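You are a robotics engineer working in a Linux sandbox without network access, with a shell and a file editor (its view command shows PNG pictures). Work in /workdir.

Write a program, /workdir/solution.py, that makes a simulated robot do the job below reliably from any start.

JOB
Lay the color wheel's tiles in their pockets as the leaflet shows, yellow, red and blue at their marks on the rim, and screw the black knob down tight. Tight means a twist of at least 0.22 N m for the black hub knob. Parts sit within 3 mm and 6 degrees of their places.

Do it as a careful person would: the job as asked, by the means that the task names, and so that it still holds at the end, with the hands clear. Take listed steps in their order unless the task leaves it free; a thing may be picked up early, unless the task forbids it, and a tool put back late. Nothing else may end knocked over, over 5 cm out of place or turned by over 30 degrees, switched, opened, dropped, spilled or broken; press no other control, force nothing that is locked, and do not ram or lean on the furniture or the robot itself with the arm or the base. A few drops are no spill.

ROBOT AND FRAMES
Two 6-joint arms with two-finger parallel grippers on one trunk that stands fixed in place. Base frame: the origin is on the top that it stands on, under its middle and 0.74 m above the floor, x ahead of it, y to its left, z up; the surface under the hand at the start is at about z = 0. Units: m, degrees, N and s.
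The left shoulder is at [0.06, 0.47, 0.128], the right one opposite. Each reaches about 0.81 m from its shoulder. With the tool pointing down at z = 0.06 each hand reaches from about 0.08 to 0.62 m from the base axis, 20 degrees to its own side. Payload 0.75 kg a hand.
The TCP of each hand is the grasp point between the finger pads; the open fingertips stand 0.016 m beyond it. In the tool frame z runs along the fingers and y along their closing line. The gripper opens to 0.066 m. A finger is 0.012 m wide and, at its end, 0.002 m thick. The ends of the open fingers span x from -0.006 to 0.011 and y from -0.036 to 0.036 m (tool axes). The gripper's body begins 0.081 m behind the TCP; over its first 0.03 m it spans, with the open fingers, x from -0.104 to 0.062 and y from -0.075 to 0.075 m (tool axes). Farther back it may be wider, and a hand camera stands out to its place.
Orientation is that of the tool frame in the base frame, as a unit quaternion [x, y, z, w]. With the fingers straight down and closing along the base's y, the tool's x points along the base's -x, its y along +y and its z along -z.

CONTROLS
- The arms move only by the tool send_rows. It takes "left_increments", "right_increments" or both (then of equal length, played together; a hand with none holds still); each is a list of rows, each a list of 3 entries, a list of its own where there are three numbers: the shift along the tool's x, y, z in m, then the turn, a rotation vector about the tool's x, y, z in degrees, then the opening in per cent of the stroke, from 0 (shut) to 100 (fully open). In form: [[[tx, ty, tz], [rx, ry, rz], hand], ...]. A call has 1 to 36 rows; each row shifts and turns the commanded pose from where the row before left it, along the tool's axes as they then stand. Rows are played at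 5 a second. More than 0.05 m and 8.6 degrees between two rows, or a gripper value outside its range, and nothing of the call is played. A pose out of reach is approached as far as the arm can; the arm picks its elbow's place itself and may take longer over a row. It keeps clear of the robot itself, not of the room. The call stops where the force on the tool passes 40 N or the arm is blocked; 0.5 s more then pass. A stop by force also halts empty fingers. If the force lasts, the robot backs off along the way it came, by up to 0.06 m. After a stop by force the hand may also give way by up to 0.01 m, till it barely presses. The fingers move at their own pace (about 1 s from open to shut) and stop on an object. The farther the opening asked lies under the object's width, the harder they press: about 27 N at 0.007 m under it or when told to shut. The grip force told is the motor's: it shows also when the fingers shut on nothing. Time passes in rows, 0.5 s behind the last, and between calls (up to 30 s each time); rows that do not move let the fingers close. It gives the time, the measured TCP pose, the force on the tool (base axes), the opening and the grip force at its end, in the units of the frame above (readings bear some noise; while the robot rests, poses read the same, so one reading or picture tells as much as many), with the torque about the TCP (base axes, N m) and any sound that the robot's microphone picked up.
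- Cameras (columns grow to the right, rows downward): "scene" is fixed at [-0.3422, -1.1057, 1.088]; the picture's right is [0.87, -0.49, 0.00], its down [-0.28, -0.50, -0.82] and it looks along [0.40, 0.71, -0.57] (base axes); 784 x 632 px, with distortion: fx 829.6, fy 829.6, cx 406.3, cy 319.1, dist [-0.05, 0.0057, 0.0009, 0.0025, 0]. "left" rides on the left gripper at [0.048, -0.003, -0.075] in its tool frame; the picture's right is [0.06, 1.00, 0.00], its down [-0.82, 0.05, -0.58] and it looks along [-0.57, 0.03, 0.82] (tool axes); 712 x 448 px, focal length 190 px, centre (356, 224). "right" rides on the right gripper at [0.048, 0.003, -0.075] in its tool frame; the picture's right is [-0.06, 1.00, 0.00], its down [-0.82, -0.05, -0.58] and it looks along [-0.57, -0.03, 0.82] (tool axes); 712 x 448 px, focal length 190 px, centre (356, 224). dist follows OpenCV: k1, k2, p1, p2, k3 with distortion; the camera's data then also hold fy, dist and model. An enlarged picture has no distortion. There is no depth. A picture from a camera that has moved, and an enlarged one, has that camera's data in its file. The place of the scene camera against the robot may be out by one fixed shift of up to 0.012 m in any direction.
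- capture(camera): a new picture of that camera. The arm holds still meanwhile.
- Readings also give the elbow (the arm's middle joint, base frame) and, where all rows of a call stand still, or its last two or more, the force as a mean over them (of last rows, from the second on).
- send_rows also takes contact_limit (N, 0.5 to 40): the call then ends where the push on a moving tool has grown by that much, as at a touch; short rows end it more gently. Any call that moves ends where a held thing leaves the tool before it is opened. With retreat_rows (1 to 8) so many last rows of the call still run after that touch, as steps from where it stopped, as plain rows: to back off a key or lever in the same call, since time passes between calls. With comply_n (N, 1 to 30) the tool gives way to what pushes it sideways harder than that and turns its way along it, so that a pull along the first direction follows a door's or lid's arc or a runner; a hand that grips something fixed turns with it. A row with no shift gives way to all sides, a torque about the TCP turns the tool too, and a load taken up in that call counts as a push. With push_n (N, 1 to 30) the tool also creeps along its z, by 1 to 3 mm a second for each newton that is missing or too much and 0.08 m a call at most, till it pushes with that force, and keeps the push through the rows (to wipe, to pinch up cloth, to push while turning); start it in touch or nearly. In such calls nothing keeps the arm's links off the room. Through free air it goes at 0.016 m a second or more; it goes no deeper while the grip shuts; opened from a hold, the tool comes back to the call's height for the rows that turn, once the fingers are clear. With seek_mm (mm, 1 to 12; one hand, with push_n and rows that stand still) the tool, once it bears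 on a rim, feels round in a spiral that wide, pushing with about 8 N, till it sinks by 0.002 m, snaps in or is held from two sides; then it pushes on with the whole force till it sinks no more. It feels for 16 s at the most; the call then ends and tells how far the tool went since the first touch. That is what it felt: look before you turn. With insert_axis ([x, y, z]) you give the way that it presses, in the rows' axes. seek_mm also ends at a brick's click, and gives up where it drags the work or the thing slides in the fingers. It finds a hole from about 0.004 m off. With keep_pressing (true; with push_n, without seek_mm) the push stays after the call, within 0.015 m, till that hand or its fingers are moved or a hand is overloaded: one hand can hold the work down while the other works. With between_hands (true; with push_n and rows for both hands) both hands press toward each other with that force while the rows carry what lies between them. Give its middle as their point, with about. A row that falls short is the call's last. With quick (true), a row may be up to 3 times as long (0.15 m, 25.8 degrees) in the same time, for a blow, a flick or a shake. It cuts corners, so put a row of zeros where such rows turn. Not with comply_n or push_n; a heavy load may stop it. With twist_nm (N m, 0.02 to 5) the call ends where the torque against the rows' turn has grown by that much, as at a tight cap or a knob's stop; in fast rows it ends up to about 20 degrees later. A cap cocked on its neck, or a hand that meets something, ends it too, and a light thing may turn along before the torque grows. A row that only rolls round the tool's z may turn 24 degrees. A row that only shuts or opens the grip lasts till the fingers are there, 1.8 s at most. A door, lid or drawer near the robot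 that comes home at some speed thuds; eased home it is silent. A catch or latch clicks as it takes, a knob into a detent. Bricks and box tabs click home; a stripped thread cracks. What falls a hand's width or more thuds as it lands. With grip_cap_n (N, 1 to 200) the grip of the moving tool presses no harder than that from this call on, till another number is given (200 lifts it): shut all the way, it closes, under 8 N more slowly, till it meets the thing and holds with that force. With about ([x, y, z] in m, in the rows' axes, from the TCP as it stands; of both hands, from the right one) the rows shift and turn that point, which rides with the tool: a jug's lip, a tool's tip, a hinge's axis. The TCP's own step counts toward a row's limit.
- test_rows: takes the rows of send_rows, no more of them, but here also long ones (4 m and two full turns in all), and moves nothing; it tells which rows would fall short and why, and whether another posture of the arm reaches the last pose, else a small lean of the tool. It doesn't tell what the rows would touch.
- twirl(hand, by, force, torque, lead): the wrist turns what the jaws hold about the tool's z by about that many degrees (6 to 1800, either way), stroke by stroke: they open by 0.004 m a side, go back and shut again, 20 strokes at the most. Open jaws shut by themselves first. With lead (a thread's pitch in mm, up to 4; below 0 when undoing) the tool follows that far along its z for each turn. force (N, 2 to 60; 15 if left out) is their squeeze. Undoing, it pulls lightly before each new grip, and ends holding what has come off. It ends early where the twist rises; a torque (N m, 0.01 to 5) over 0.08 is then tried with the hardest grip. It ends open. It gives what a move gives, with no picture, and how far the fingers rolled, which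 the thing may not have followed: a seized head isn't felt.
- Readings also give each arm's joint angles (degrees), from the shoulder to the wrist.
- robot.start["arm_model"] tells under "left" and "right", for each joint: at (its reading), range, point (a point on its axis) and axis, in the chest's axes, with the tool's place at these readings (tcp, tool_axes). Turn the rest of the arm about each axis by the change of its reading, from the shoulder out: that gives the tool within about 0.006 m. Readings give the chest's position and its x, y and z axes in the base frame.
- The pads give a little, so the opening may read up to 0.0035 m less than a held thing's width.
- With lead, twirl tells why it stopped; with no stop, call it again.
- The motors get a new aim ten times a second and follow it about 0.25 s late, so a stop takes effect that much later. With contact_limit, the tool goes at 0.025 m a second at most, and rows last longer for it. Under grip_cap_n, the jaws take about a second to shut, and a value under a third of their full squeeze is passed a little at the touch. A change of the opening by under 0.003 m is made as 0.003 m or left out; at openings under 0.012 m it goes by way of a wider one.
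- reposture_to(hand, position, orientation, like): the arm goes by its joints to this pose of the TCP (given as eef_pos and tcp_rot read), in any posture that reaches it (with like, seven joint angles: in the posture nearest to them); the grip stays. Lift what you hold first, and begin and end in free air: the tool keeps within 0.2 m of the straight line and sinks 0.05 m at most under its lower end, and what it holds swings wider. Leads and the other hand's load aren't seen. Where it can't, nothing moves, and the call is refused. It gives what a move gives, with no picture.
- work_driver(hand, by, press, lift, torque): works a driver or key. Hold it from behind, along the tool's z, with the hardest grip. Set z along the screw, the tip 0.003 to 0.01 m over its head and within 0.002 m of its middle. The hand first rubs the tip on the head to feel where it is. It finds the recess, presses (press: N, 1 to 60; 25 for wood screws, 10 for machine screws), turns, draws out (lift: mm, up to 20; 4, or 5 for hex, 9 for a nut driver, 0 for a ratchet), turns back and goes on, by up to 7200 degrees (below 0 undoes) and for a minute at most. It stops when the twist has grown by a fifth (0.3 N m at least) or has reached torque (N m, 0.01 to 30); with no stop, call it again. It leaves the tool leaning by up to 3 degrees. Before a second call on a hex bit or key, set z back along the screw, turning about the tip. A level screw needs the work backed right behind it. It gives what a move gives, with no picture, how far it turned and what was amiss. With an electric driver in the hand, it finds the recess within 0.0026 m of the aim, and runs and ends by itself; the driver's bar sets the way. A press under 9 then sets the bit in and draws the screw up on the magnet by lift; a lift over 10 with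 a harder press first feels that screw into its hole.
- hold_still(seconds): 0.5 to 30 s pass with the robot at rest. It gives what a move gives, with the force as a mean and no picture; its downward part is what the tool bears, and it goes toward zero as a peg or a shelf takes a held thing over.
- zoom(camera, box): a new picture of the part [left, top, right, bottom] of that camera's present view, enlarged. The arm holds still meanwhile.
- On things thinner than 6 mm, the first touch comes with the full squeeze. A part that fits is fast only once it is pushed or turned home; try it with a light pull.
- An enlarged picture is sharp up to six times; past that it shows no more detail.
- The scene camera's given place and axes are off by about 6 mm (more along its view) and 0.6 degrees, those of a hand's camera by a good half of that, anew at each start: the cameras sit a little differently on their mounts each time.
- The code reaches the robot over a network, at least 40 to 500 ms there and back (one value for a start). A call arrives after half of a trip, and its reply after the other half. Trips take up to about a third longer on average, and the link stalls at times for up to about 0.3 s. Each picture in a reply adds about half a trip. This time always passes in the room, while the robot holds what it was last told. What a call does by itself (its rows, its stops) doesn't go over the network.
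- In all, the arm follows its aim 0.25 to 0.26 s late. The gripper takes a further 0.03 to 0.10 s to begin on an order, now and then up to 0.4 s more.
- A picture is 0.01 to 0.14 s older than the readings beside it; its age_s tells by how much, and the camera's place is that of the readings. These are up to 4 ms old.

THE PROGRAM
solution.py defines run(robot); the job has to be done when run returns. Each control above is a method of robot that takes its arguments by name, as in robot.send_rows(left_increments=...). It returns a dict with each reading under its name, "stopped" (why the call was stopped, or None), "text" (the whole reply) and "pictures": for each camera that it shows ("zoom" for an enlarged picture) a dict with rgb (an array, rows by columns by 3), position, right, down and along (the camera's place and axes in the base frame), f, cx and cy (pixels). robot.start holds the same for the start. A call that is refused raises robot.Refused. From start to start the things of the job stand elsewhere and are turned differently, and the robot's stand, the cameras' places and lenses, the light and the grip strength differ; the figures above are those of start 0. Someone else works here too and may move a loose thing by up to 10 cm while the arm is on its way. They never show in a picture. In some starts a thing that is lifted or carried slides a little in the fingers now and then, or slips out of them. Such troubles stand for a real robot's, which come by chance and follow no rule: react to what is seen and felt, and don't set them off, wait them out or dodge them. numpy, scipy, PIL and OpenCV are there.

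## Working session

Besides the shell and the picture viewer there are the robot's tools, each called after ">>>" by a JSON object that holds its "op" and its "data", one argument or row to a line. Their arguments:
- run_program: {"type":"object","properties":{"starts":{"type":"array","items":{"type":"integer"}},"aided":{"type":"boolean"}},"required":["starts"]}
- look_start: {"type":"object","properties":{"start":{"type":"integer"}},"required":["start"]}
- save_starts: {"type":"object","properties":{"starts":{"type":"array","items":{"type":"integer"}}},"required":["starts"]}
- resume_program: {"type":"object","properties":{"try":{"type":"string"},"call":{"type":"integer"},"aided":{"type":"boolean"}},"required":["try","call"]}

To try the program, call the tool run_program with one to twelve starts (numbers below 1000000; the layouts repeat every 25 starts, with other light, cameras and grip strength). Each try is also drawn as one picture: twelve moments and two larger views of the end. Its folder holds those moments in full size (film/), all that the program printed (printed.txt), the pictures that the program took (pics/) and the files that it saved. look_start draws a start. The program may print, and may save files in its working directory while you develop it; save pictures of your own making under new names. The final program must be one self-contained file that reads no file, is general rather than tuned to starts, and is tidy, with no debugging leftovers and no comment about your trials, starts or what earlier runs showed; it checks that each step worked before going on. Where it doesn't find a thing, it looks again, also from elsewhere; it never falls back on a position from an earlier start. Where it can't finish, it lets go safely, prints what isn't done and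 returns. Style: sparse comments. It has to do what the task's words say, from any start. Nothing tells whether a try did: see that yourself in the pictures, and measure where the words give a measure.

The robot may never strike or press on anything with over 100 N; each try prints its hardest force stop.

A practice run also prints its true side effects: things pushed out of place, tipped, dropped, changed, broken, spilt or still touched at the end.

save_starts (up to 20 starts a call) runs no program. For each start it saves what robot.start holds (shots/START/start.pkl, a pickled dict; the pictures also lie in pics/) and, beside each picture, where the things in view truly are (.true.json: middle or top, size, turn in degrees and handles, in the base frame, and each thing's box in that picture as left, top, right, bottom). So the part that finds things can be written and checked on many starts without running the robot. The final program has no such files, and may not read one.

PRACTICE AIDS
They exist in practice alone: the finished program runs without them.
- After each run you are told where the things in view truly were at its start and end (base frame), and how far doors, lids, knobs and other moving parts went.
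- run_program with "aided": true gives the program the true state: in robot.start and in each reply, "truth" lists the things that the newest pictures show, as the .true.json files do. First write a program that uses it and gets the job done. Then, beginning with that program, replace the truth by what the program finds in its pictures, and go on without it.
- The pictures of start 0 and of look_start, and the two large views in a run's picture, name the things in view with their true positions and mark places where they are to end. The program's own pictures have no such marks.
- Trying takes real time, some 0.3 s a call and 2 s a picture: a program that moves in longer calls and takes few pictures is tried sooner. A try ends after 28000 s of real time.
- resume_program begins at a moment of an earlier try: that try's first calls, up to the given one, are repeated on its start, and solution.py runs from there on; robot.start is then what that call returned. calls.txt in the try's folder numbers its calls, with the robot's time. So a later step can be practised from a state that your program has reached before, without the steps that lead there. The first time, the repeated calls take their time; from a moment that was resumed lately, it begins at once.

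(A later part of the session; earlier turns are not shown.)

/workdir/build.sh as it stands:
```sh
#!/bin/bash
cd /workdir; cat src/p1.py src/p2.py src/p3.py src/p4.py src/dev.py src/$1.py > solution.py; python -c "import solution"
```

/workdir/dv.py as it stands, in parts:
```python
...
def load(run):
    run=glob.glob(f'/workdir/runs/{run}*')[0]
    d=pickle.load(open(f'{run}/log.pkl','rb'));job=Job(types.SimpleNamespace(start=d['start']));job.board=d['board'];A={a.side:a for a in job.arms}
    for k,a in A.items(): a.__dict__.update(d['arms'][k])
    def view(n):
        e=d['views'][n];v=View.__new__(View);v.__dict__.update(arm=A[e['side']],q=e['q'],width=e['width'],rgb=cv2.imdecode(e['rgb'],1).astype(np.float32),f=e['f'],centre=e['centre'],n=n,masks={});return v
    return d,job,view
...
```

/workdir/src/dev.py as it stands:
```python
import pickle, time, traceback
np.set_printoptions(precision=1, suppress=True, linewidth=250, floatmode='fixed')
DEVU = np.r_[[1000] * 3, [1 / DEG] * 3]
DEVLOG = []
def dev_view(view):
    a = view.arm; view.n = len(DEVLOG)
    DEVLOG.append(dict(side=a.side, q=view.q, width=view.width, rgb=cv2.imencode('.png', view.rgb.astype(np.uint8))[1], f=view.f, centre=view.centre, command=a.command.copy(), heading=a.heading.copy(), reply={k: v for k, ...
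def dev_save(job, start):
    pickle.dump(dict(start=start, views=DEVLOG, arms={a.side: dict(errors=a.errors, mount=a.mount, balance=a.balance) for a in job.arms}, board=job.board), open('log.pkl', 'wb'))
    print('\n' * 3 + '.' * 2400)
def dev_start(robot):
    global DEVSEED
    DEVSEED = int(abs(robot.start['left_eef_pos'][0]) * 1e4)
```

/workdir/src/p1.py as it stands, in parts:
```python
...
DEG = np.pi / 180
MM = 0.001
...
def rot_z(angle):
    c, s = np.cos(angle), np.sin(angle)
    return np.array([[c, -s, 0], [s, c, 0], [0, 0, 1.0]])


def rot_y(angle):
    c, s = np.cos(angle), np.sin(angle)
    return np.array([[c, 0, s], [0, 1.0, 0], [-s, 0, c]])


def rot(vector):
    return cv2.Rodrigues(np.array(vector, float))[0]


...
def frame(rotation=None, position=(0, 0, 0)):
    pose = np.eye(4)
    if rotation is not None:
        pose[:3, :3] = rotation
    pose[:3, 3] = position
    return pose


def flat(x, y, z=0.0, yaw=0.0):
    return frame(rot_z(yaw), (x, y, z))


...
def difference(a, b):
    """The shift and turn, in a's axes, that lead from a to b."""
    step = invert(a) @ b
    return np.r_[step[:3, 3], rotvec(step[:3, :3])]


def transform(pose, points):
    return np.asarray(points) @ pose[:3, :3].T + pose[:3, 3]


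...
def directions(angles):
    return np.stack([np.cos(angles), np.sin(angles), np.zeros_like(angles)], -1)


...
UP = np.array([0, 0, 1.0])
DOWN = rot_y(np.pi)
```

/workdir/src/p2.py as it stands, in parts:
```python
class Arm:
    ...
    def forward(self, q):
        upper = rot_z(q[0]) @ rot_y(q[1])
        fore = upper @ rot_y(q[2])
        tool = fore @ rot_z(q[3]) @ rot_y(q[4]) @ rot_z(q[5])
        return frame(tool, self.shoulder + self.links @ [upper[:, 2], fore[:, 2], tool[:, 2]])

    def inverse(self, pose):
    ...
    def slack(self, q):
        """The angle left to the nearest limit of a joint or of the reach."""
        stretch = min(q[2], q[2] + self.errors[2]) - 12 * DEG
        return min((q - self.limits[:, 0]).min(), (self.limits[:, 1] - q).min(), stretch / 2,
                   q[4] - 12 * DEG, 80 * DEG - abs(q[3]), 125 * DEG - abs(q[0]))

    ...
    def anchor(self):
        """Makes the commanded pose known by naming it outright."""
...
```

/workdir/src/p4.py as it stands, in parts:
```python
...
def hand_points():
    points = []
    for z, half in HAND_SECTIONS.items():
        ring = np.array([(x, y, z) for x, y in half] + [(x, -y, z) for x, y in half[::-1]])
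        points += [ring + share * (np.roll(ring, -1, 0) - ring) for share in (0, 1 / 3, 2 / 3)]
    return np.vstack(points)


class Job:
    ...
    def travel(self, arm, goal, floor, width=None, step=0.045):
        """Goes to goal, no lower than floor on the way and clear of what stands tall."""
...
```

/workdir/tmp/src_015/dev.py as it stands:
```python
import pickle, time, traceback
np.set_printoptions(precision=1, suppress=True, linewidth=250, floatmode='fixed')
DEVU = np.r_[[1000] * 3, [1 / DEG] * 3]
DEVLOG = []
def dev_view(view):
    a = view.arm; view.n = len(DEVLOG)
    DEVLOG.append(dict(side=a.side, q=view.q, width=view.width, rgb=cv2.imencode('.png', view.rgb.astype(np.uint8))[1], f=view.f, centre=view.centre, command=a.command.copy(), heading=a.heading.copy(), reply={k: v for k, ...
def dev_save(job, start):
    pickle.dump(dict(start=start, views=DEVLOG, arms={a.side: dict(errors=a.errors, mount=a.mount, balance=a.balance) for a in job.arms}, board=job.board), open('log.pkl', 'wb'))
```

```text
............................................................................................................................................................................................................................................................................................................................................................................................................................................................................................................................................................................................................................................................................................................................................................................................................................................................................................................................................................................................................................................................................................................................................................................................................................................................................................................................................................................................................................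....................................................................................................................................................................................................................................................................................................................................................................................................................................................................................................................................................................................................................................................................................................................................................................................................................................................................................................................................................................................................................................................................

start 217: the program ran to its end; ended at 1116 s after 610 calls; force stops 0; side effects: none; picture: runs/024_start217/film.png
truly, at the start (base frame, m): round wheel board middle [0.38, 0.145, 0.023], turned -90.0 degrees; light yellow tile middle [0.272, 0.471, 0.012], turned -172.0 degrees; light orange tile middle [0.181, 0.019, 0.012], turned -64.0 degrees; light red tile middle [0.253, -0.199, 0.012], turned 15.0 degrees; light purple tile middle [0.193, 0.322, 0.012], turned -112.0 degrees; light blue tile middle [0.279, -0.116, 0.012], turned 28.0 degrees; light green tile middle [0.202, 0.416, 0.012], turned -171.0 degrees; bright yellow tile middle [0.42, 0.347, 0.012], turned -89.0 degrees; bright orange tile middle [0.519, -0.057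, 0.012], turned -87.0 degrees; bright red tile middle [0.338, 0.346, 0.012], turned -81.0 degrees; bright purple tile middle [0.356, -0.061, 0.012], turned -98.0 degrees; bright blue tile middle [0.499, 0.347, 0.012], turned -89.0 degrees; bright green tile middle [0.431, -0.057, 0.012], turned -97.0 degrees; dark yellow tile middle [0.507, -0.181, 0.012], turned -106.0 degrees; dark orange tile middle [0.351, 0.481, 0.012], turned -96.0 degrees; dark red tile middle [0.636, 0.504, 0.012], turned 20.0 degrees
truly, at the end (base frame, m): round wheel board middle [0.379, 0.146, 0.023], turned -90.0 degrees; light yellow tile middle [0.411, 0.146, 0.032], turned -90.0 degrees; light orange tile middle [0.395, 0.117, 0.032], turned -150.0 degrees; light red tile middle [0.363, 0.117, 0.032], turned 149.0 degrees; light purple tile middle [0.346, 0.146, 0.032], turned 90.0 degrees; light blue tile middle [0.363, 0.174, 0.032], turned 30.0 degrees; light green tile middle [0.396, 0.173, 0.032], turned -31.0 degrees; bright yellow tile middle [0.445, 0.146, 0.032], turned -90.0 degrees; bright orange tile middle [0.411, 0.089, 0.032], turned -150.0 degrees; bright red tile middle [0.346, 0.088, 0.032], turned 150.0 degrees; bright purple tile middle [0.313, 0.146, 0.032], turned 90.0 degrees; bright blue tile middle [0.346, 0.202, 0.032], turned 30.0 degrees; bright green tile middle [0.412, 0.203, 0.032], turned -30.0 degrees; dark yellow tile middle [0.477, 0.145, 0.032], turned -90.0 degrees; dark orange tile middle [0.428, 0.06, 0.032], turned -150.0 degrees; dark red tile middle [0.33, 0.06, 0.032], turned 150.0 degrees
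0.0269
 tighten 0.48 -76.9 -75.3 0.0269
 knob 231 0.88 56 [ 0.2  0.0 28.5 -0.8  0.8  0.0]
Done.



.............................................................................................................................................................................................................................................................................................................................................................................................................................................................................................................................................................................................................................................................................................................................................................................................................................................................................................................................................................................................................................................................................................................................................................................................................................................................................................................................................................................................................................................................................................................................................................................................................................................................................................................................................................................................................................................................................................................................................................................................................................................................................................................................................................................................................................................................................................................................................................................................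...................................................................................................

start 218: the program ran to its end; ended at 1297 s after 641 calls; force stops 0; side effects: none; picture: runs/024_start218/film.png
truly, at the start (base frame, m): round wheel board middle [0.33, 0.195, 0.023], turned -90.0 degrees; light yellow tile middle [0.117, 0.579, 0.012], turned -59.0 degrees; light orange tile middle [0.062, 0.077, 0.012], turned 22.0 degrees; light red tile middle [0.156, -0.143, 0.012], turned -130.0 degrees; light purple tile middle [0.206, 0.4, 0.012], turned -100.0 degrees; light blue tile middle [0.11, -0.051, 0.012], turned -122.0 degrees; light green tile middle [0.224, 0.481, 0.012], turned -61.0 degrees; bright yellow tile middle [0.384, 0.411, 0.012], turned -85.0 degrees; bright orange tile middle [0.455, -0.027, 0.012], turned -97.0 degrees; bright red tile middle [0.288, 0.378, 0.012], turned -163.0 degrees; bright purple tile middle [0.266, -0.005, 0.012], turned -75.0 degrees; bright blue tile middle [0.455, 0.398, 0.012], turned -108.0 degrees; bright green tile middle [0.367, -0.01, 0.012], turned -89.0 degrees; dark yellow tile middle [0.38, -0.129, 0.012], turned -78.0 degrees; dark orange tile middle [0.301, 0.493, 0.012], turned -86.0 degrees; dark red tile middle [0.483, 0.56, 0.012], turned -126.0 degrees
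truly, at the end (base frame, m): round wheel board middle [0.325, 0.198, 0.023], turned -92.0 degrees; light yellow tile middle [0.357, 0.197, 0.032], turned -92.0 degrees; light orange tile middle [0.34, 0.17, 0.032], turned -152.0 degrees; light red tile middle [0.308, 0.17, 0.032], turned 148.0 degrees; light purple tile middle [0.293, 0.2, 0.032], turned 88.0 degrees; light blue tile middle [0.311, 0.228, 0.032], turned 27.0 degrees; light green tile middle [0.343, 0.225, 0.032], turned -32.0 degrees; bright yellow tile middle [0.391, 0.196, 0.032], turned -92.0 degrees; bright orange tile middle [0.356, 0.14, 0.032], turned -153.0 degrees; bright red tile middle [0.29, 0.143, 0.032], turned 148.0 degrees; bright purple tile middle [0.259, 0.201, 0.032], turned 88.0 degrees; bright blue tile middle [0.294, 0.257, 0.032], turned 28.0 degrees; bright green tile middle [0.36, 0.254, 0.032], turned -32.0 degrees; dark yellow tile middle [0.424, 0.194, 0.032], turned -92.0 degrees; dark orange tile middle [0.371, 0.111, 0.032], turned -152.0 degrees; dark red tile middle [0.273, 0.115, 0.032], turned 148.0 degrees
0.0271
 tighten 0.58 -50.2 -47.7 0.0271
 knob 231 0.85 54 [ 0.5  0.1 27.3 -0.5  0.5 -0.0]
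Done.



.......................................................................................................................................................................................................................................................................................................................................................................................................................................................................................................................................................................................................................................................................................................................................................................................................................................................................................................................................................................................................................................................................................................................................................................................................................................................................................................................................................................................................................................................................................................................................................................................................................................................................................................................................................................................................................................................................................................................................................................................................................................................................................................................................................................................................................................................................................................................................................................................................................................................................................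.........

start 219: the program ran to its end; ended at 1008 s after 591 calls; force stops 0; side effects: none; picture: runs/024_start219/film.png
truly, at the start (base frame, m): round wheel board middle [0.383, 0.151, 0.023], turned -89.0 degrees; light yellow tile middle [0.274, 0.522, 0.012], turned 49.0 degrees; light orange tile middle [0.262, -0.047, 0.012], turned -75.0 degrees; light red tile middle [0.246, -0.196, 0.012], turned -80.0 degrees; light purple tile middle [0.17, 0.25, 0.012], turned 168.0 degrees; light blue tile middle [0.17, -0.04, 0.012], turned -145.0 degrees; light green tile middle [0.248, 0.35, 0.012], turned 51.0 degrees; bright yellow tile middle [0.435, 0.35, 0.012], turned -105.0 degrees; bright orange tile middle [0.476, -0.076, 0.012], turned -90.0 degrees; bright red tile middle [0.312, 0.347, 0.012], turned -92.0 degrees; bright purple tile middle [0.358, -0.046, 0.012], turned -92.0 degrees; bright blue tile middle [0.541, 0.43, 0.012], turned 173.0 degrees; bright green tile middle [0.412, -0.051, 0.012], turned -89.0 degrees; dark yellow tile middle [0.436, -0.196, 0.012], turned -94.0 degrees; dark orange tile middle [0.347, 0.486, 0.012], turned -93.0 degrees; dark red tile middle [0.585, 0.528, 0.012], turned -164.0 degrees
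truly, at the end (base frame, m): round wheel board middle [0.377, 0.157, 0.023], turned -91.0 degrees; light yellow tile middle [0.409, 0.157, 0.032], turned -91.0 degrees; light orange tile middle [0.393, 0.129, 0.032], turned -151.0 degrees; light red tile middle [0.361, 0.128, 0.032], turned 150.0 degrees; light purple tile middle [0.345, 0.157, 0.032], turned 89.0 degrees; light blue tile middle [0.361, 0.185, 0.032], turned 30.0 degrees; light green tile middle [0.393, 0.185, 0.032], turned -30.0 degrees; bright yellow tile middle [0.443, 0.155, 0.032], turned -91.0 degrees; bright orange tile middle [0.409, 0.099, 0.032], turned -151.0 degrees; bright red tile middle [0.343, 0.1, 0.032], turned 150.0 degrees; bright purple tile middle [0.311, 0.157, 0.032], turned 89.0 degrees; bright blue tile middle [0.344, 0.214, 0.032], turned 30.0 degrees; bright green tile middle [0.411, 0.213, 0.032], turned -31.0 degrees; dark yellow tile middle [0.475, 0.155, 0.032], turned -91.0 degrees; dark orange tile middle [0.425, 0.071, 0.032], turned -151.0 degrees; dark red tile middle [0.327, 0.071, 0.032], turned 149.0 degrees
0.0269
 tighten 0.54 -71.6 -69.5 0.0269
 knob 222 0.72 54 [-0.0 -0.2 28.9  0.2 -0.1 -0.0]
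Done.



.......................................................................................................................................................................................................................................................................................................................................................................................................................................................................................................................................................................................................................................................................................................................................................................................................................................................................................................................................................................................................................................................................................................................................................................................................................................................................................................................................................................................................................................................................................................................................................................................................................................................................................................................................................................................................................................................................................................................................................................................................................................................................................................................................................................................................................................................................................................................................................................................................................................................................................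.........

start 220: the program ran to its end; ended at 1013 s after 533 calls; force stops 0; side effects: none; picture: runs/024_start220/film.png
truly, at the start (base frame, m): round wheel board middle [0.397, 0.256, 0.023], turned -91.0 degrees; light yellow tile middle [0.181, 0.587, 0.012], turned -101.0 degrees; light orange tile middle [0.186, 0.056, 0.012], turned -127.0 degrees; light red tile middle [0.371, -0.089, 0.012], turned -106.0 degrees; light purple tile middle [0.183, 0.413, 0.012], turned -83.0 degrees; light blue tile middle [0.202, -0.033, 0.012], turned 52.0 degrees; light green tile middle [0.287, 0.439, 0.012], turned -80.0 degrees; bright yellow tile middle [0.419, 0.452, 0.012], turned -90.0 degrees; bright orange tile middle [0.493, 0.011, 0.012], turned -76.0 degrees; bright red tile middle [0.342, 0.452, 0.012], turned -90.0 degrees; bright purple tile middle [0.334, 0.056, 0.012], turned -76.0 degrees; bright blue tile middle [0.494, 0.438, 0.012], turned -175.0 degrees; bright green tile middle [0.405, 0.013, 0.012], turned -97.0 degrees; dark yellow tile middle [0.439, -0.117, 0.012], turned -90.0 degrees; dark orange tile middle [0.343, 0.572, 0.012], turned -85.0 degrees; dark red tile middle [0.589, 0.578, 0.012], turned 83.0 degrees
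truly, at the end (base frame, m): round wheel board middle [0.388, 0.261, 0.023], turned -94.0 degrees; light yellow tile middle [0.42, 0.259, 0.032], turned -94.0 degrees; light orange tile middle [0.402, 0.231, 0.032], turned -154.0 degrees; light red tile middle [0.37, 0.233, 0.032], turned 146.0 degrees; light purple tile middle [0.356, 0.263, 0.032], turned 86.0 degrees; light blue tile middle [0.374, 0.289, 0.032], turned 26.0 degrees; light green tile middle [0.406, 0.288, 0.032], turned -34.0 degrees; bright yellow tile middle [0.454, 0.257, 0.032], turned -94.0 degrees; bright orange tile middle [0.418, 0.201, 0.032], turned -154.0 degrees; bright red tile middle [0.351, 0.206, 0.032], turned 146.0 degrees; bright purple tile middle [0.322, 0.265, 0.032], turned 86.0 degrees; bright blue tile middle [0.359, 0.319, 0.032], turned 25.0 degrees; bright green tile middle [0.425, 0.316, 0.032], turned -34.0 degrees; dark yellow tile middle [0.487, 0.255, 0.032], turned -94.0 degrees; dark orange tile middle [0.432, 0.173, 0.032], turned -154.0 degrees; dark red tile middle [0.333, 0.179, 0.032], turned 146.0 degrees
0.0282
 tighten 0.51 -64.1 -62.3 0.0282
 knob 204 0.80 56 [ 0.1 -0.0 27.9 -0.4  0.2 -0.0]
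Done.



.......................................................................................................................................................................................................................................................................................................................................................................................................................................................................................................................................................................................................................................................................................................................................................................................................................................................................................................................................................................................................................................................................................................................................................................................................................................................................................................................................................................................................................................................................................................................................................................................................................................................................................................................................................................................................................................................................................................................................................................................................................................................................................................................................................................................................................................................................................................................................................................................................................................................................................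.........

start 221: the program ran to its end; ended at 1037 s after 587 calls; force stops 0; side effects: none; picture: runs/024_start221/film.png
truly, at the start (base frame, m): round wheel board middle [0.389, 0.135, 0.023], turned -90.0 degrees; light yellow tile middle [0.243, 0.481, 0.012], turned -118.0 degrees; light orange tile middle [0.208, -0.011, 0.012], turned -94.0 degrees; light red tile middle [0.258, -0.209, 0.012], turned -103.0 degrees; light purple tile middle [0.203, 0.281, 0.012], turned -67.0 degrees; light blue tile middle [0.177, -0.129, 0.012], turned -77.0 degrees; light green tile middle [0.163, 0.376, 0.012], turned -40.0 degrees; bright yellow tile middle [0.446, 0.344, 0.012], turned -86.0 degrees; bright orange tile middle [0.51, -0.084, 0.012], turned -91.0 degrees; bright red tile middle [0.35, 0.344, 0.012], turned -89.0 degrees; bright purple tile middle [0.335, -0.065, 0.012], turned -92.0 degrees; bright blue tile middle [0.513, 0.34, 0.012], turned -96.0 degrees; bright green tile middle [0.421, -0.066, 0.012], turned -89.0 degrees; dark yellow tile middle [0.431, -0.19, 0.012], turned -75.0 degrees; dark orange tile middle [0.357, 0.473, 0.012], turned -91.0 degrees; dark red tile middle [0.528, 0.464, 0.012], turned 88.0 degrees
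truly, at the end (base frame, m): round wheel board middle [0.385, 0.139, 0.023], turned -91.0 degrees; light yellow tile middle [0.416, 0.139, 0.032], turned -91.0 degrees; light orange tile middle [0.401, 0.111, 0.032], turned -151.0 degrees; light red tile middle [0.368, 0.112, 0.032], turned 149.0 degrees; light purple tile middle [0.352, 0.14, 0.032], turned 89.0 degrees; light blue tile middle [0.369, 0.168, 0.032], turned 29.0 degrees; light green tile middle [0.401, 0.167, 0.032], turned -31.0 degrees; bright yellow tile middle [0.45, 0.138, 0.032], turned -91.0 degrees; bright orange tile middle [0.417, 0.082, 0.032], turned -151.0 degrees; bright red tile middle [0.351, 0.083, 0.032], turned 149.0 degrees; bright purple tile middle [0.319, 0.141, 0.032], turned 89.0 degrees; bright blue tile middle [0.353, 0.197, 0.032], turned 29.0 degrees; bright green tile middle [0.418, 0.196, 0.032], turned -31.0 degrees; dark yellow tile middle [0.483, 0.137, 0.032], turned -91.0 degrees; dark orange tile middle [0.432, 0.053, 0.032], turned -151.0 degrees; dark red tile middle [0.334, 0.055, 0.032], turned 149.0 degrees
0.0286
 tighten 0.55 -53.8 -52.1 0.0286
 knob 219 0.85 53 [ 0.0 -0.1 28.6 -0.1  0.1 -0.0]
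Done.



.......................................................................................................................................................................................................................................................................................................................................................................................................................................................................................................................................................................................................................................................................................................................................................................................................................................................................................................................................................................................................................................................................................................................................................................................................................................................................................................................................................................................................................................................................................................................................................................................................................................................................................................................................................................................................................................................................................................................................................................................................................................................................................................................................................................................................................................................................................................................................................................................................................................................................................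.........

start 222: the program ran to its end; ended at 914 s after 547 calls; force stops 0; side effects: none; picture: runs/024_start222/film.png
truly, at the start (base frame, m): round wheel board middle [0.391, 0.243, 0.023], turned -90.0 degrees; light yellow tile middle [0.208, 0.597, 0.012], turned -79.0 degrees; light orange tile middle [0.239, 0.054, 0.012], turned -10.0 degrees; light red tile middle [0.18, -0.124, 0.012], turned -97.0 degrees; light purple tile middle [0.138, 0.338, 0.012], turned -72.0 degrees; light blue tile middle [0.208, -0.036, 0.012], turned 52.0 degrees; light green tile middle [0.233, 0.492, 0.012], turned -40.0 degrees; bright yellow tile middle [0.41, 0.453, 0.012], turned -80.0 degrees; bright orange tile middle [0.498, 0.045, 0.012], turned -102.0 degrees; bright red tile middle [0.325, 0.46, 0.012], turned -78.0 degrees; bright purple tile middle [0.332, 0.046, 0.012], turned -87.0 degrees; bright blue tile middle [0.5, 0.454, 0.012], turned -102.0 degrees; bright green tile middle [0.433, 0.045, 0.012], turned -87.0 degrees; dark yellow tile middle [0.411, -0.086, 0.012], turned -98.0 degrees; dark orange tile middle [0.329, 0.584, 0.012], turned 80.0 degrees; dark red tile middle [0.609, 0.499, 0.012], turned 12.0 degrees
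truly, at the end (base frame, m): round wheel board middle [0.389, 0.244, 0.023], turned -91.0 degrees; light yellow tile middle [0.422, 0.244, 0.032], turned -91.0 degrees; light orange tile middle [0.405, 0.216, 0.032], turned -151.0 degrees; light red tile middle [0.372, 0.216, 0.032], turned 149.0 degrees; light purple tile middle [0.358, 0.244, 0.032], turned 89.0 degrees; light blue tile middle [0.373, 0.272, 0.032], turned 30.0 degrees; light green tile middle [0.406, 0.271, 0.032], turned -31.0 degrees; bright yellow tile middle [0.455, 0.243, 0.032], turned -91.0 degrees; bright orange tile middle [0.422, 0.186, 0.032], turned -151.0 degrees; bright red tile middle [0.356, 0.187, 0.032], turned 150.0 degrees; bright purple tile middle [0.323, 0.245, 0.032], turned 89.0 degrees; bright blue tile middle [0.357, 0.301, 0.032], turned 29.0 degrees; bright green tile middle [0.422, 0.301, 0.032], turned -30.0 degrees; dark yellow tile middle [0.488, 0.242, 0.032], turned -91.0 degrees; dark orange tile middle [0.438, 0.158, 0.032], turned -151.0 degrees; dark red tile middle [0.339, 0.159, 0.032], turned 149.0 degrees
4 0.027
 tighten 0.49 -66.5 -64.4 0.027
 knob 209 0.78 54 [-0.0 -0.1 28.8 -0.5  0.0 -0.0]
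Done.



.......................................................................................................................................................................................................................................................................................................................................................................................................................................................................................................................................................................................................................................................................................................................................................................................................................................................................................................................................................................................................................................................................................................................................................................................................................................................................................................................................................................................................................................................................................................................................................................................................................................................................................................................................................................................................................................................................................................................................................................................................................................................................................................................................................................................................................................................................................................................................................................................................................................................................................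.........

start 223: the program ran to its end; ended at 1077 s after 620 calls; force stops 0; side effects: none; picture: runs/024_start223/film.png
truly, at the start (base frame, m): round wheel board middle [0.376, 0.139, 0.023], turned -88.0 degrees; light yellow tile middle [0.261, 0.5, 0.012], turned -72.0 degrees; light orange tile middle [0.189, -0.006, 0.012], turned -76.0 degrees; light red tile middle [0.148, -0.116, 0.012], turned -137.0 degrees; light purple tile middle [0.268, 0.323, 0.012], turned 166.0 degrees; light blue tile middle [0.234, -0.109, 0.012], turned -66.0 degrees; bright yellow tile middle [0.415, 0.361, 0.012], turned -117.0 degrees; bright orange tile middle [0.519, -0.076, 0.012], turned -88.0 degrees; bright red tile middle [0.33, 0.356, 0.012], turned -92.0 degrees; bright purple tile middle [0.317, -0.072, 0.012], turned -86.0 degrees; bright blue tile middle [0.517, 0.353, 0.012], turned -90.0 degrees; bright green tile middle [0.419, -0.062, 0.012], turned -90.0 degrees; dark yellow tile middle [0.41, -0.177, 0.012], turned -90.0 degrees; dark orange tile middle [0.35, 0.481, 0.012], turned -88.0 degrees; dark red tile middle [0.612, 0.476, 0.012], turned 42.0 degrees; dark purple tile middle [0.526, -0.197, 0.012], turned -18.0 degrees
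truly, at the end (base frame, m): round wheel board middle [0.376, 0.14, 0.023], turned -88.0 degrees; light yellow tile middle [0.408, 0.14, 0.032], turned -87.0 degrees; light orange tile middle [0.393, 0.112, 0.032], turned -148.0 degrees; light red tile middle [0.36, 0.111, 0.032], turned 152.0 degrees; light purple tile middle [0.343, 0.138, 0.032], turned 92.0 degrees; light blue tile middle [0.359, 0.167, 0.032], turned 32.0 degrees; light green tile middle [0.391, 0.167, 0.032], turned -29.0 degrees; bright yellow tile middle [0.442, 0.141, 0.032], turned -89.0 degrees; bright orange tile middle [0.41, 0.084, 0.032], turned -149.0 degrees; bright red tile middle [0.344, 0.082, 0.032], turned 152.0 degrees; bright purple tile middle [0.31, 0.138, 0.032], turned 92.0 degrees; bright blue tile middle [0.341, 0.196, 0.032], turned 31.0 degrees; bright green tile middle [0.407, 0.198, 0.032], turned -28.0 degrees; dark yellow tile middle [0.475, 0.142, 0.032], turned -89.0 degrees; dark orange tile middle [0.428, 0.056, 0.032], turned -148.0 degrees; dark red tile middle [0.329, 0.052, 0.032], turned 152.0 degrees
0.0273
 tighten 0.51 -51.8 -49.6 0.0273
 knob 234 0.76 54 [ 0.2  0.1 28.5 -0.1  0.3 -0.0]
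Done.



.......................................................................................................................................................................................................................................................................................................................................................................................................................................................................................................................................................................................................................................................................................................................................................................................................................................................................................................................................................................................................................................................................................................................................................................................................................................................................................................................................................................................................................................................................................................................................................................................................................................................................................................................................................................................................................................................................................................................................................................................................................................................................................................................................................................................................................................................................................................................................................................................................................................................................................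.........
```

```bash
cd /workdir; cp solution.py tmp/solution_024.py; python st.py 024_; python t17.py 024_ 2>/dev/null | grep light | cut -c1-70; ls runs/024_start215 runs/024_start215/film; python - <<'E'
import cv2,glob,numpy as np
fs=sorted(glob.glob('/workdir/runs/024_start*/film.png'));print(cv2.imread(fs[0]).shape)
for f in sorted(glob.glob('/workdir/runs/024_start215/film/*')): print(f,cv2.imread(f).shape)
E
```

```text
== 024_start212
== 024_start213
== 024_start214
== 024_start215
   179 Trying again: the light blue tile is not where it was.
== 024_start216
== 024_start217
   73 Trying again: the dark green tile is not where it was.
== 024_start218
   23 tight route -19.0 [25, 95]
   171 Trying again: the light blue tile is not where it was.
   172 tight route -13.9 [26, 95]
   206 !! 788.9 left hand out of reach, approached as far as the arm can row 4 (row 4: the arm would meet the robot's body; short by 0.005 m and 0.0 degrees) [2.4, 1.6, 0.8] 0.0653
   207 Trying again: the left arm did not get there (out of reach).
   212 !! 811.8 left hand out of reach, approached as far as the arm can row 33 (row 33: the arm would meet the robot's body; short by 0.013 m and 0.0 degrees) [0.2, -0.2, 2.1] 0.0653
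   213 Trying again: the left arm did not get there (out of reach).
   218 !! 836.1 left hand out of reach, approached as far as the arm can row 25 (row 25: the arm would meet the robot's body; short by 0.003 m and 0.0 degrees) [0.0, -0.1, 2.7] 0.0653
   219 Trying again: the left arm did not get there (out of reach).
   224 !! 857.5 left hand out of reach, approached as far as the arm can row 25 (row 25: the arm would meet the robot's body; short by 0.007 m and 0.0 degrees) [-0.5, 0.7, 2.2] 0.0653
   225 Trying again: the left arm did not get there (out of reach).
   230 !! 881.1 left hand out of reach, approached as far as the arm can row 22 (row 22: the arm would meet the robot's body; short by 0.01 m and 1.0 degrees) [2.2, 1.1, 0.9] 0.0653
   231 Trying again: the left arm did not get there (out of reach).
   236 !! 905.0 left hand out of reach, approached as far as the arm can row 23 (row 23: the arm would meet the robot's body; short by 0.003 m and 0.0 degrees) [-0.1, 1.2, 1.1] 0.0653
   237 Trying again: the left arm did not get there (out of reach).
== 024_start219
== 024_start220
== 024_start221
== 024_start222
   51 Trying again: the dark yellow tile is not where it was.
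== 024_start223
S 216 looks 5.0 max 15; descents 1.21; first ok 0.83; pushes 1.31
seat 216 share [0.64 0.71 0.84 0.99] overhang [0.5  0.7  0.97 1.5 ]
inspect 231 share [0.   0.   0.95 1.  ] overhang [0.5  0.7  0.94 1.2 ]
down overhang [0.5 0.7 1.1] h [-0.6  0.   0.6  1.1  2.7] share [0.68 0.9  0.99]
('light', 15, False) 2 [ 3.5   1.    1.    1.   31.    0.75  0.    0.0
('light', 15, True) 1 [ 3.   1.   1.   1.  32.  -0.2  0.5 -0.4 -0.1  0
('light', 30, False) 44 [ 4.55  1.11  1.18  1.   31.64 -0.11  0.09 -0.
('light', 30, True) 6 [ 4.    1.    1.    1.   34.17  0.17  0.15 -0.58
('light', 45, False) 2 [ 4.    1.    1.    1.   32.5   0.25  0.   -0.2
('light', 45, True) 4 [ 4.75  1.25  1.75  1.   32.5  -0.53 -0.57 -0.  
('light', 60, False) 1 [ 5.   1.   1.   1.  34.  -0.7 -0.5 -0.8  0.   
('light', 60, True) 5 [ 5.6   1.4   1.4   1.   32.6  -0.92  0.58 -0.36
('light', 90, False) 3 [ 4.33  1.33  1.33  1.   25.67 -0.7   0.23 -0.1
('light', 90, True) 4 [ 4.25  1.    1.    1.   29.5  -0.25 -0.38 -0.23
runs/024_start215:
calls.txt
film
film.png
log.pkl
pics
printed.txt
solution.py

runs/024_start215/film:
00_0s.png
01_39s.png
02_87s.png
03_145s.png
04_209s.png
05_290s.png
06_401s.png
07_557s.png
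08_730s.png
09_901s.png
10_1053s.png
11_1230s.png
(1000, 1280, 3)
/workdir/runs/024_start215/film/00_0s.png (400, 640, 3)
/workdir/runs/024_start215/film/01_39s.png (400, 640, 3)
/workdir/runs/024_start215/film/02_87s.png (400, 640, 3)
/workdir/runs/024_start215/film/03_145s.png (400, 640, 3)
/workdir/runs/024_start215/film/04_209s.png (400, 640, 3)
/workdir/runs/024_start215/film/05_290s.png (400, 640, 3)
/workdir/runs/024_start215/film/06_401s.png (400, 640, 3)
/workdir/runs/024_start215/film/07_557s.png (400, 640, 3)
/workdir/runs/024_start215/film/08_730s.png (400, 640, 3)
/workdir/runs/024_start215/film/09_901s.png (400, 640, 3)
/workdir/runs/024_start215/film/10_1053s.png (400, 640, 3)
/workdir/runs/024_start215/film/11_1230s.png (400, 640, 3)
```

View /workdir/runs/024_start215/film.png

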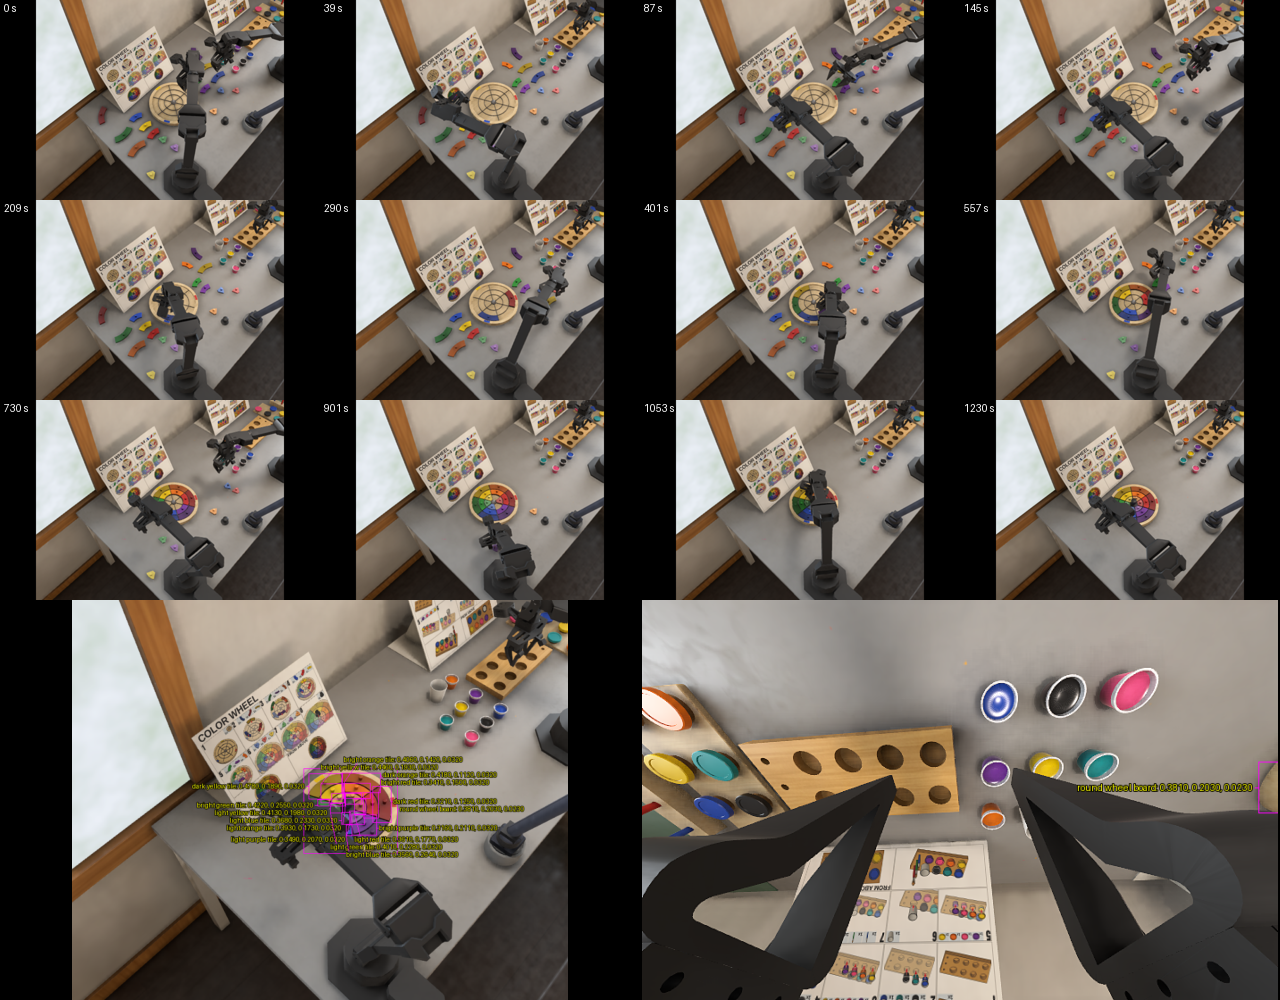

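```bash
cd /workdir && sed -n '20,26p;168,176p;204,250p' runs/024_start218/printed.txt | cut -c1-200; sed -n 174,190p runs/019_start143/printed.txt | cut -c1-200; cat t6.py
```

```text
knob? 23 [ 89.4 150.6  -0.9] 0.70 61
knob? 24 [ 86.5 151.4  -1.7] 0.98 59
knob? 26 [ 87.5 151.0  -1.5] 1.00 59
tight route -19.0 [25, 95]
knob? 29 [ 87.4 148.3  -1.0] 0.83 71
missing []
dark blue tile right 2.0 turn 0 tilt 0 [ 310.0 -149.1    0.0] [172.0  64.0] t 191.8
 seat bright orange tile 139 1.00 70 [-0.0 -0.1  0.5 -0.1 -0.1 -0.3] 0.2
light blue tile left 0.0 turn -30 tilt 0 [115.4 -55.0   0.0] None t 650.5
 pick 140 0.00 55 [0.0 0.0 0.0 0.0 0.0 0.0] [ 0.6 -2.8  1.5  0.1  0.1  0.6]
Trying again: the light blue tile is not where it was.
tight route -13.9 [26, 95]
 search 142
knob? 142 [ 84.6 155.4  -0.8] 0.97 60
 search 143
knob? 143 [ 83.7 160.8  -1.5] 0.95 77
 seat light red tile 164 0.98 51 [ 0.2  0.4  0.2 -0.0 -0.0  0.5] 0.4
light yellow tile left 2.4 turn 30 tilt 24 [128.9 578.3   0.0] None t 777.2
!! 788.9 left hand out of reach, approached as far as the arm can row 4 (row 4: the arm would meet the robot's body; short by 0.005 m and 0.0 degrees) [2.4, 1.6, 0.8] 0.0653
Trying again: the left arm did not get there (out of reach).
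 search 166
 search 167
 flat 0.94
light yellow tile left 3.0 turn 0 tilt 24 [130.2 578.6   0.0] None t 801.8
!! 811.8 left hand out of reach, approached as far as the arm can row 33 (row 33: the arm would meet the robot's body; short by 0.013 m and 0.0 degrees) [0.2, -0.2, 2.1] 0.0653
Trying again: the left arm did not get there (out of reach).
 search 169
 search 170
 flat 0.91
light yellow tile left 3.4 turn 30 tilt 24 [129.2 578.7   0.0] None t 827.6
!! 836.1 left hand out of reach, approached as far as the arm can row 25 (row 25: the arm would meet the robot's body; short by 0.003 m and 0.0 degrees) [0.0, -0.1, 2.7] 0.0653
Trying again: the left arm did not get there (out of reach).
 search 172
 search 173
 flat 0.95
light yellow tile left 3.3 turn 60 tilt 24 [130.1 578.8   0.0] None t 849.1
!! 857.5 left hand out of reach, approached as far as the arm can row 25 (row 25: the arm would meet the robot's body; short by 0.007 m and 0.0 degrees) [-0.5, 0.7, 2.2] 0.0653
Trying again: the left arm did not get there (out of reach).
 search 175
 search 176
 flat 0.94
light yellow tile left 4.0 turn 0 tilt 24 [129.8 578.7   0.0] None t 873.1
!! 881.1 left hand out of reach, approached as far as the arm can row 22 (row 22: the arm would meet the robot's body; short by 0.01 m and 1.0 degrees) [2.2, 1.1, 0.9] 0.0653
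Trying again: the left arm did not get there (out of reach).
 search 178
 search 179
 flat 0.92
light yellow tile left 4.4 turn 60 tilt 24 [129.6 578.7   0.0] None t 897.0
!! 905.0 left hand out of reach, approached as far as the arm can row 23 (row 23: the arm would meet the robot's body; short by 0.003 m and 0.0 degrees) [-0.1, 1.2, 1.1] 0.0653
Trying again: the left arm did not get there (out of reach).
 search 181
 search 182
 flat 0.93
light yellow tile left 4.4 turn 30 tilt 24 [129.9 578.7   0.0] None t 920.9
 pick 183 0.93 55 [-0.1  0.2  1.3  0.0 -0.0 -0.4] [ 0.5  1.1  0.8  0.1  0.0 -0.6]
 pick 184 0.88 33 [0.4 0.2 0.2 0.0 0.0 0.3] [-1.3  0.7  0.1 -0.3  0.3  0.5]
 width 0.0106 32.9 [-0.5 -0.1 -0.0 -0.0  0.1  0.0]
 set S 0 0 185 1.00 32 [ 0.3  0.6 -0.7 -0.3 -0.0  0.2] | 0.86 877 [ 0.2 -0.0  0.5 -0.0] | [-6.3  4.3  4.1  2.2  4.0 -0.3] 7.4 h 38.3
 set S 0 0 186 1.00 32 [-0.0  0.1  0.3  0.1  0.0 -0.2] | 0.85 722 [-0.1 -0.1  0.3  0.1] | [ 0.1  0.2  3.1  0.1  0.3 -0.3] 0.3 h 8.5
 set S 0 1 187 1.00 31 [ 0.0  0.1  0.4  0.2  0.3 -0.1] | 0.81 665 [ 0.3 -0.1  0.3  0.0] | [-0.6 -0.2  0.6  0.2  0.2 -0.3] 0.6 h 0.5
 seat light yellow tile 188 1.00 46 [-0.4 -0.4  0.2  0.0 -0.0  0.2] 0.6
light green tile left 0.0 turn -30 tilt 0 [237.6 478.5   0.0] None t 949.8
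 pick 189 1.00 55 [-0.7  0.8  0.0  0.0  0.0  0.3] [-1.4  0.4 -0.5 -0.1  0.1  0.3]
 set S 1 1 138 0.79 42 [-0.0 -0.3 -0.0  0.0  0.5 -0.2] | 0.87 495 [-0.0 -0.1  0.5 -0.0] | [ 0.0 -0.3  0.5 -0.2 -0.7 -0.4] 0.4 h 0.6
 seat light red tile 139 1.00 50 [-0.3 -0.3  0.2  0.0 -0.0 -0.2] 0.5
light yellow tile left 2.6 turn 15 tilt 24 [128.4 579.0   0.0] None t 603.4
!! 613.7 left hand out of reach, approached as far as the arm can row 34 (row 34: the arm would meet the robot's body; short by 0.005 m and 0.0 degrees) [0.3, 3.8, 1.0] 0.0659
Trying again: the left arm did not get there (out of reach).
 search 141
light yellow tile left 2.9 turn 45 tilt 24 [130.0 578.4   0.0] None t 620.1
 pick 142 0.93 55 [-0.2  0.9  0.9  0.0 -0.0 -0.1] [ 0.6 -0.3  0.4  0.0 -0.1  0.3]
 pick 143 0.89 35 [-0.1 -0.2 -0.0 -0.0 -0.0  0.2] [-0.0 -0.2  0.6 -0.0 -0.1  0.1]
 width 0.0104 22.0 [-0.3  0.3  0.1  0.0  0.0 -0.1]
 set S 0 0 144 1.00 32 [-0.1  0.9 -0.4  0.2 -0.1 -0.1] | 0.89 975 [ 0.1 -0.3  0.3 -0.1] | [-8.8  5.2  4.2  2.6  4.2 -0.4] 10.0 h 39.5
 set S 0 0 145 1.00 32 [-0.0 -0.1  0.3 -0.0  0.0  0.2] | 0.81 800 [-0.1  0.1  0.3  0.0] | [-0.4  0.4  3.1  0.2  0.1  0.2] 0.6 h 8.9
 set S 0 1 146 1.00 32 [0.1 0.0 0.4 0.5 0.2 0.1] | 0.79 757 [-0.1 -0.2  0.3  0.0] | [-0.3 -0.1  0.5  0.1  0.4  0.4] 0.4 h 0.5
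 seat light yellow tile 147 1.00 47 [-0.1 -0.2  0.1  0.0 -0.0  0.2] 0.3
light green tile left 0.0 turn 0 tilt 0 [236.9 479.1   0.0] None t 645.6
 pick 148 1.00 53 [-0.7  1.2  0.1  0.0 -0.0 -0.5] [-0.6  0.9  1.2 -0.1  0.1 -0.8]
 pick 149 0.96 25 [-0.0  0.0  0.4  0.0 -0.0  0.2] [ 0.8 -0.8  1.5 -0.2  0.1  0.7]
from dv import *
import json,io,contextlib
res=collections.Counter()
for s in map(int,sys.argv[1:]) if len(sys.argv)>1 else range(25):
    st=pickle.load(open(f'shots/{s}/start.pkl','rb'));seen={}
    for f in glob.glob(f'shots/{s}/pics/*.true.json'):
        d=json.load(open(f))
        for t in (d if isinstance(d,list) else d['things']): seen[t['name']]=t
    job=Job(types.SimpleNamespace(start=st));b=seen['round wheel board']
    job.board=flat(*b['centre'][:2],0,(b['yaw']+90)*DEG)
    for t in job.tiles:
        if t.name in seen: t.pose=flat(*seen[t.name]['centre'][:2],0,(seen[t.name]['yaw']+90)*DEG)
    pts=np.vstack([transform(t.pose,t.outline) for t in job.tiles if t.pose is not None])
    opts=[Leaflet(flat(b['centre'][0]+.17,b['centre'][1]+dy),.212,29*DEG) for dy in np.arange(-.08,.081,.01)]
    job.expect_leaflet(max(opts,key=lambda l:l.distance(pts).min()))
    out=[];t0=time.time();log=[]
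    for a in job.arms:
        def follow(path,width=None,a=a,**k):
            c=[job.clearance(a,a.pose(q))/MM for q in path];log.append((len(path),min(c),c[0],c[-1]));a.q=path[-1]
        a.follow=follow
    for t in job.tiles:
        if t.pose is None: continue
        try:
          while True:
            with contextlib.redirect_stdout(io.StringIO()): arm,g,spot=job.plan_move(t)
            end=job.board@t.pocket if spot is None else spot
            buf=io.StringIO()
            with contextlib.redirect_stdout(buf):
                job.travel(arm,raised(t.pose@g,.05),CLEAR-.01);l1=log[-1]
                arm.q=arm.joints(t.pose@g);arm.part,arm.held=t,invert(g)
                job.travel(arm,raised(end,CARRY-end[2,3])@g,CARRY,step=.03);l2=log[-1]
                arm.part=None
            if buf.getvalue() or min(l1[1],l2[1])<15: out.append('%s %s %d/%.0f(%.0f %.0f) %d/%.0f(%.0f %.0f) %s'%(t.name[:-5],arm.side[0],*l1,*l2,buf.getvalue().replace('\n',' ')))
            t.pose=end
            if spot is None: break
        except Trouble as e: out.append('FAIL '+t.name+str(t.pose[:2,3]/MM)+str(e));arm.part=None
    print(s,'%.0fs'%(time.time()-t0),'rows %.0f'%np.mean([l[0] for l in log]),'\n   '.join(['']+out))
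```

```bash
cd /workdir && cat > t18.py <<'E'
from dv import *
d,job,view=load('024_start218')
a=job.arms[0];print('limits',a.limits.T/DEG,'errors',a.errors[:6]/DEG,a.errors[6:9]/MM,a.links,a.shoulder)
for n in (165,168,171,174,177,180,183,184):
    e=d['views'][n];q=e['q'];c=e['command'];P=a.forward(c)
    pts=transform(P,hand_points());r=np.linalg.norm((pts-a.shoulder)[:,:2],axis=1);k=r.argmin()
    up=rot_z(c[0])@rot_y(c[1]);t=np.clip((pts-a.shoulder)@up[:,2],0,a.links[0]);du=np.linalg.norm(pts-a.shoulder-t[:,None]*up[:,2],axis=1)
    print(n,'cmd',c/DEG,'q',q/DEG,'tcp',P[:3,3]/MM,'z',P[:3,2]*10,'foot %.0f'%(r[k]/MM),hand_points()[k]/MM,'z %.0f'%(pts[k,2]/MM),'upper %.0f'%(du.min()/MM),hand_points()[du.argmin()]/MM)
E
python t18.py; grep -n "" runs/024_start218/calls.txt | sed -n '1,5p'; grep -n "78[0-9]\.\|81[0-3]\." runs/024_start218/calls.txt | cut -c1-200
```

```text
limits [[-175.0  -92.8   -9.2 -175.0 -105.0 -175.0]
 [ 175.0   81.2  166.8  175.0  126.0  175.0]] errors [ 0.0 -0.0 -0.0 -1.5 -2.3 -0.7] [-0.0 -0.0 -0.7] [0.3 0.3 0.2] [0.1 0.5 0.1]
165 cmd [ 59.3  -8.5 129.1   0.4  84.7  -2.0] q [ 59.1  -8.0 129.3   0.5  84.9  -2.0] tcp [124.0 580.6  97.4] z [-2.2 -3.6 -9.0] foot 106 [ 62.0   8.3 -81.0] z 197 upper 115 [ 62.0   8.3 -81.0]
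168 cmd [ 47.5 -10.7 128.9   7.9  86.2  14.4] q [ 47.4 -10.3 129.2   7.9  86.3  14.4] tcp [124.8 581.4 106.8] z [-3.8 -2.1 -9.0] foot 98 [ 62.0 -25.0 -81.0] z 206 upper 111 [ 62.0 -25.0 -81.0]
171 cmd [ 59.2  -8.0 128.6   0.6  84.7  -0.7] q [ 59.2  -7.9 129.3   0.7  84.7  -0.8] tcp [124.8 582.9  97.5] z [-2.3 -3.6 -9.0] foot 109 [ 62.0   8.3 -81.0] z 197 upper 118 [ 62.0  -8.3 -81.0]
174 cmd [ 70.9 -10.4 129.6  -6.4  84.8 -15.7] q [ 70.8 -10.4 130.4  -6.5  84.6 -15.8] tcp [122.1 581.9 101.1] z [-0.3 -4.2 -9.1] foot 98 [ 62.0  25.0 -81.0] z 201 upper 109 [ 62.0  25.0 -81.0]
177 cmd [ 47.0  -9.3 128.1   8.0  86.1  13.6] q [ 47.0  -9.2 128.8   8.0  85.9  13.6] tcp [128.7 584.4 105.9] z [-3.8 -2.1 -9.0] foot 104 [ 62.0 -25.0 -81.0] z 205 upper 115 [ 62.0 -25.0 -81.0]
180 cmd [ 70.9  -7.4 130.9  -6.8  81.4 -15.9] q [ 71.0  -7.7 131.9  -6.8  81.2 -16.0] tcp [123.7 582.7  85.7] z [-0.3 -4.3 -9.0] foot 101 [ 62.0  25.0 -81.0] z 186 upper 107 [ 62.0  25.0 -81.0]
183 cmd [ 59.4  -5.3 130.3   0.9  81.3  -1.4] q [ 59.3  -5.8 130.7   0.8  81.4  -1.3] tcp [123.0 582.4  81.4] z [-2.4 -3.7 -9.0] foot 110 [ 62.0   8.3 -81.0] z 182 upper 114 [ 62.0   8.3 -81.0]
184 cmd [ 58.7   3.0 134.8   0.9  68.5  -0.4] q [ 59.0   3.3 134.7   0.9  68.6  -0.6] tcp [124.5 581.9  32.3] z [-2.4 -3.7 -9.0] foot 110 [ 62.0  -8.3 -81.0] z 132 upper 109 [ 62.0  -8.3 -81.0]
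1:1 0.8 s reposture_to
2:2 1.8 s reposture_to
3:3 5.4 s send_rows
4:4 7.3 s send_rows
5:5 7.6 s capture
413:413 787.4 s send_rows
414:414 788.9 s send_rows
415:415 789.1 s capture
424:424 811.8 s send_rows
425:425 812.0 s capture
426:426 813.3 s send_rows
```

```bash
cd /workdir && cat > src/x6.py <<'E'
def run(robot):
    job = Job(robot); arm = job.arms[0]; arm.anchor()
    job.board = flat(0.4, 0.2)
    rnd = np.random.default_rng(1); out = []
    def test(goal):
        step = difference(arm.forward(arm.command), goal)
        try:
            r = robot.test_rows(left_increments=[[step[:3].tolist(), (step[3:] / DEG).tolist(), 100]])
            return r['text']
        except robot.Refused as e:
            return 'REFUSED ' + str(e)
    job.travel(arm, frame(rot_z(1.0) @ DOWN, arm.shoulder * [1, 1, 0] + 0.26 * directions(np.array(1.0)) + 0.14 * UP), 0.11)
    arm.anchor()
    n = 0
    while n < 700:
        r = rnd.uniform(0.08, 0.24); z = rnd.uniform(0.02, 0.25); tilt = rnd.choice([0, 12, 24, 40]); side = rnd.uniform(-70, 70); turn = rnd.uniform(-170, 170)
        a = 1.0
        R = rot(-tilt * DEG * directions(np.array(a + (side - 90) * DEG))) @ rot_z(a + turn * DEG) @ DOWN
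        goal = frame(R, arm.shoulder * [1, 1, 0] + r * directions(np.array(a)) + z * UP)
        q = arm.inverse(goal)
        if arm.slack(q) < 0: continue
        t = test(goal); n += 1
        out.append((q, goal, t))
        if n < 6: print(q / DEG, t)
    pickle.dump(out, open('self.pkl', 'wb'))
E
./build.sh x6
```

```text
(no output)
```

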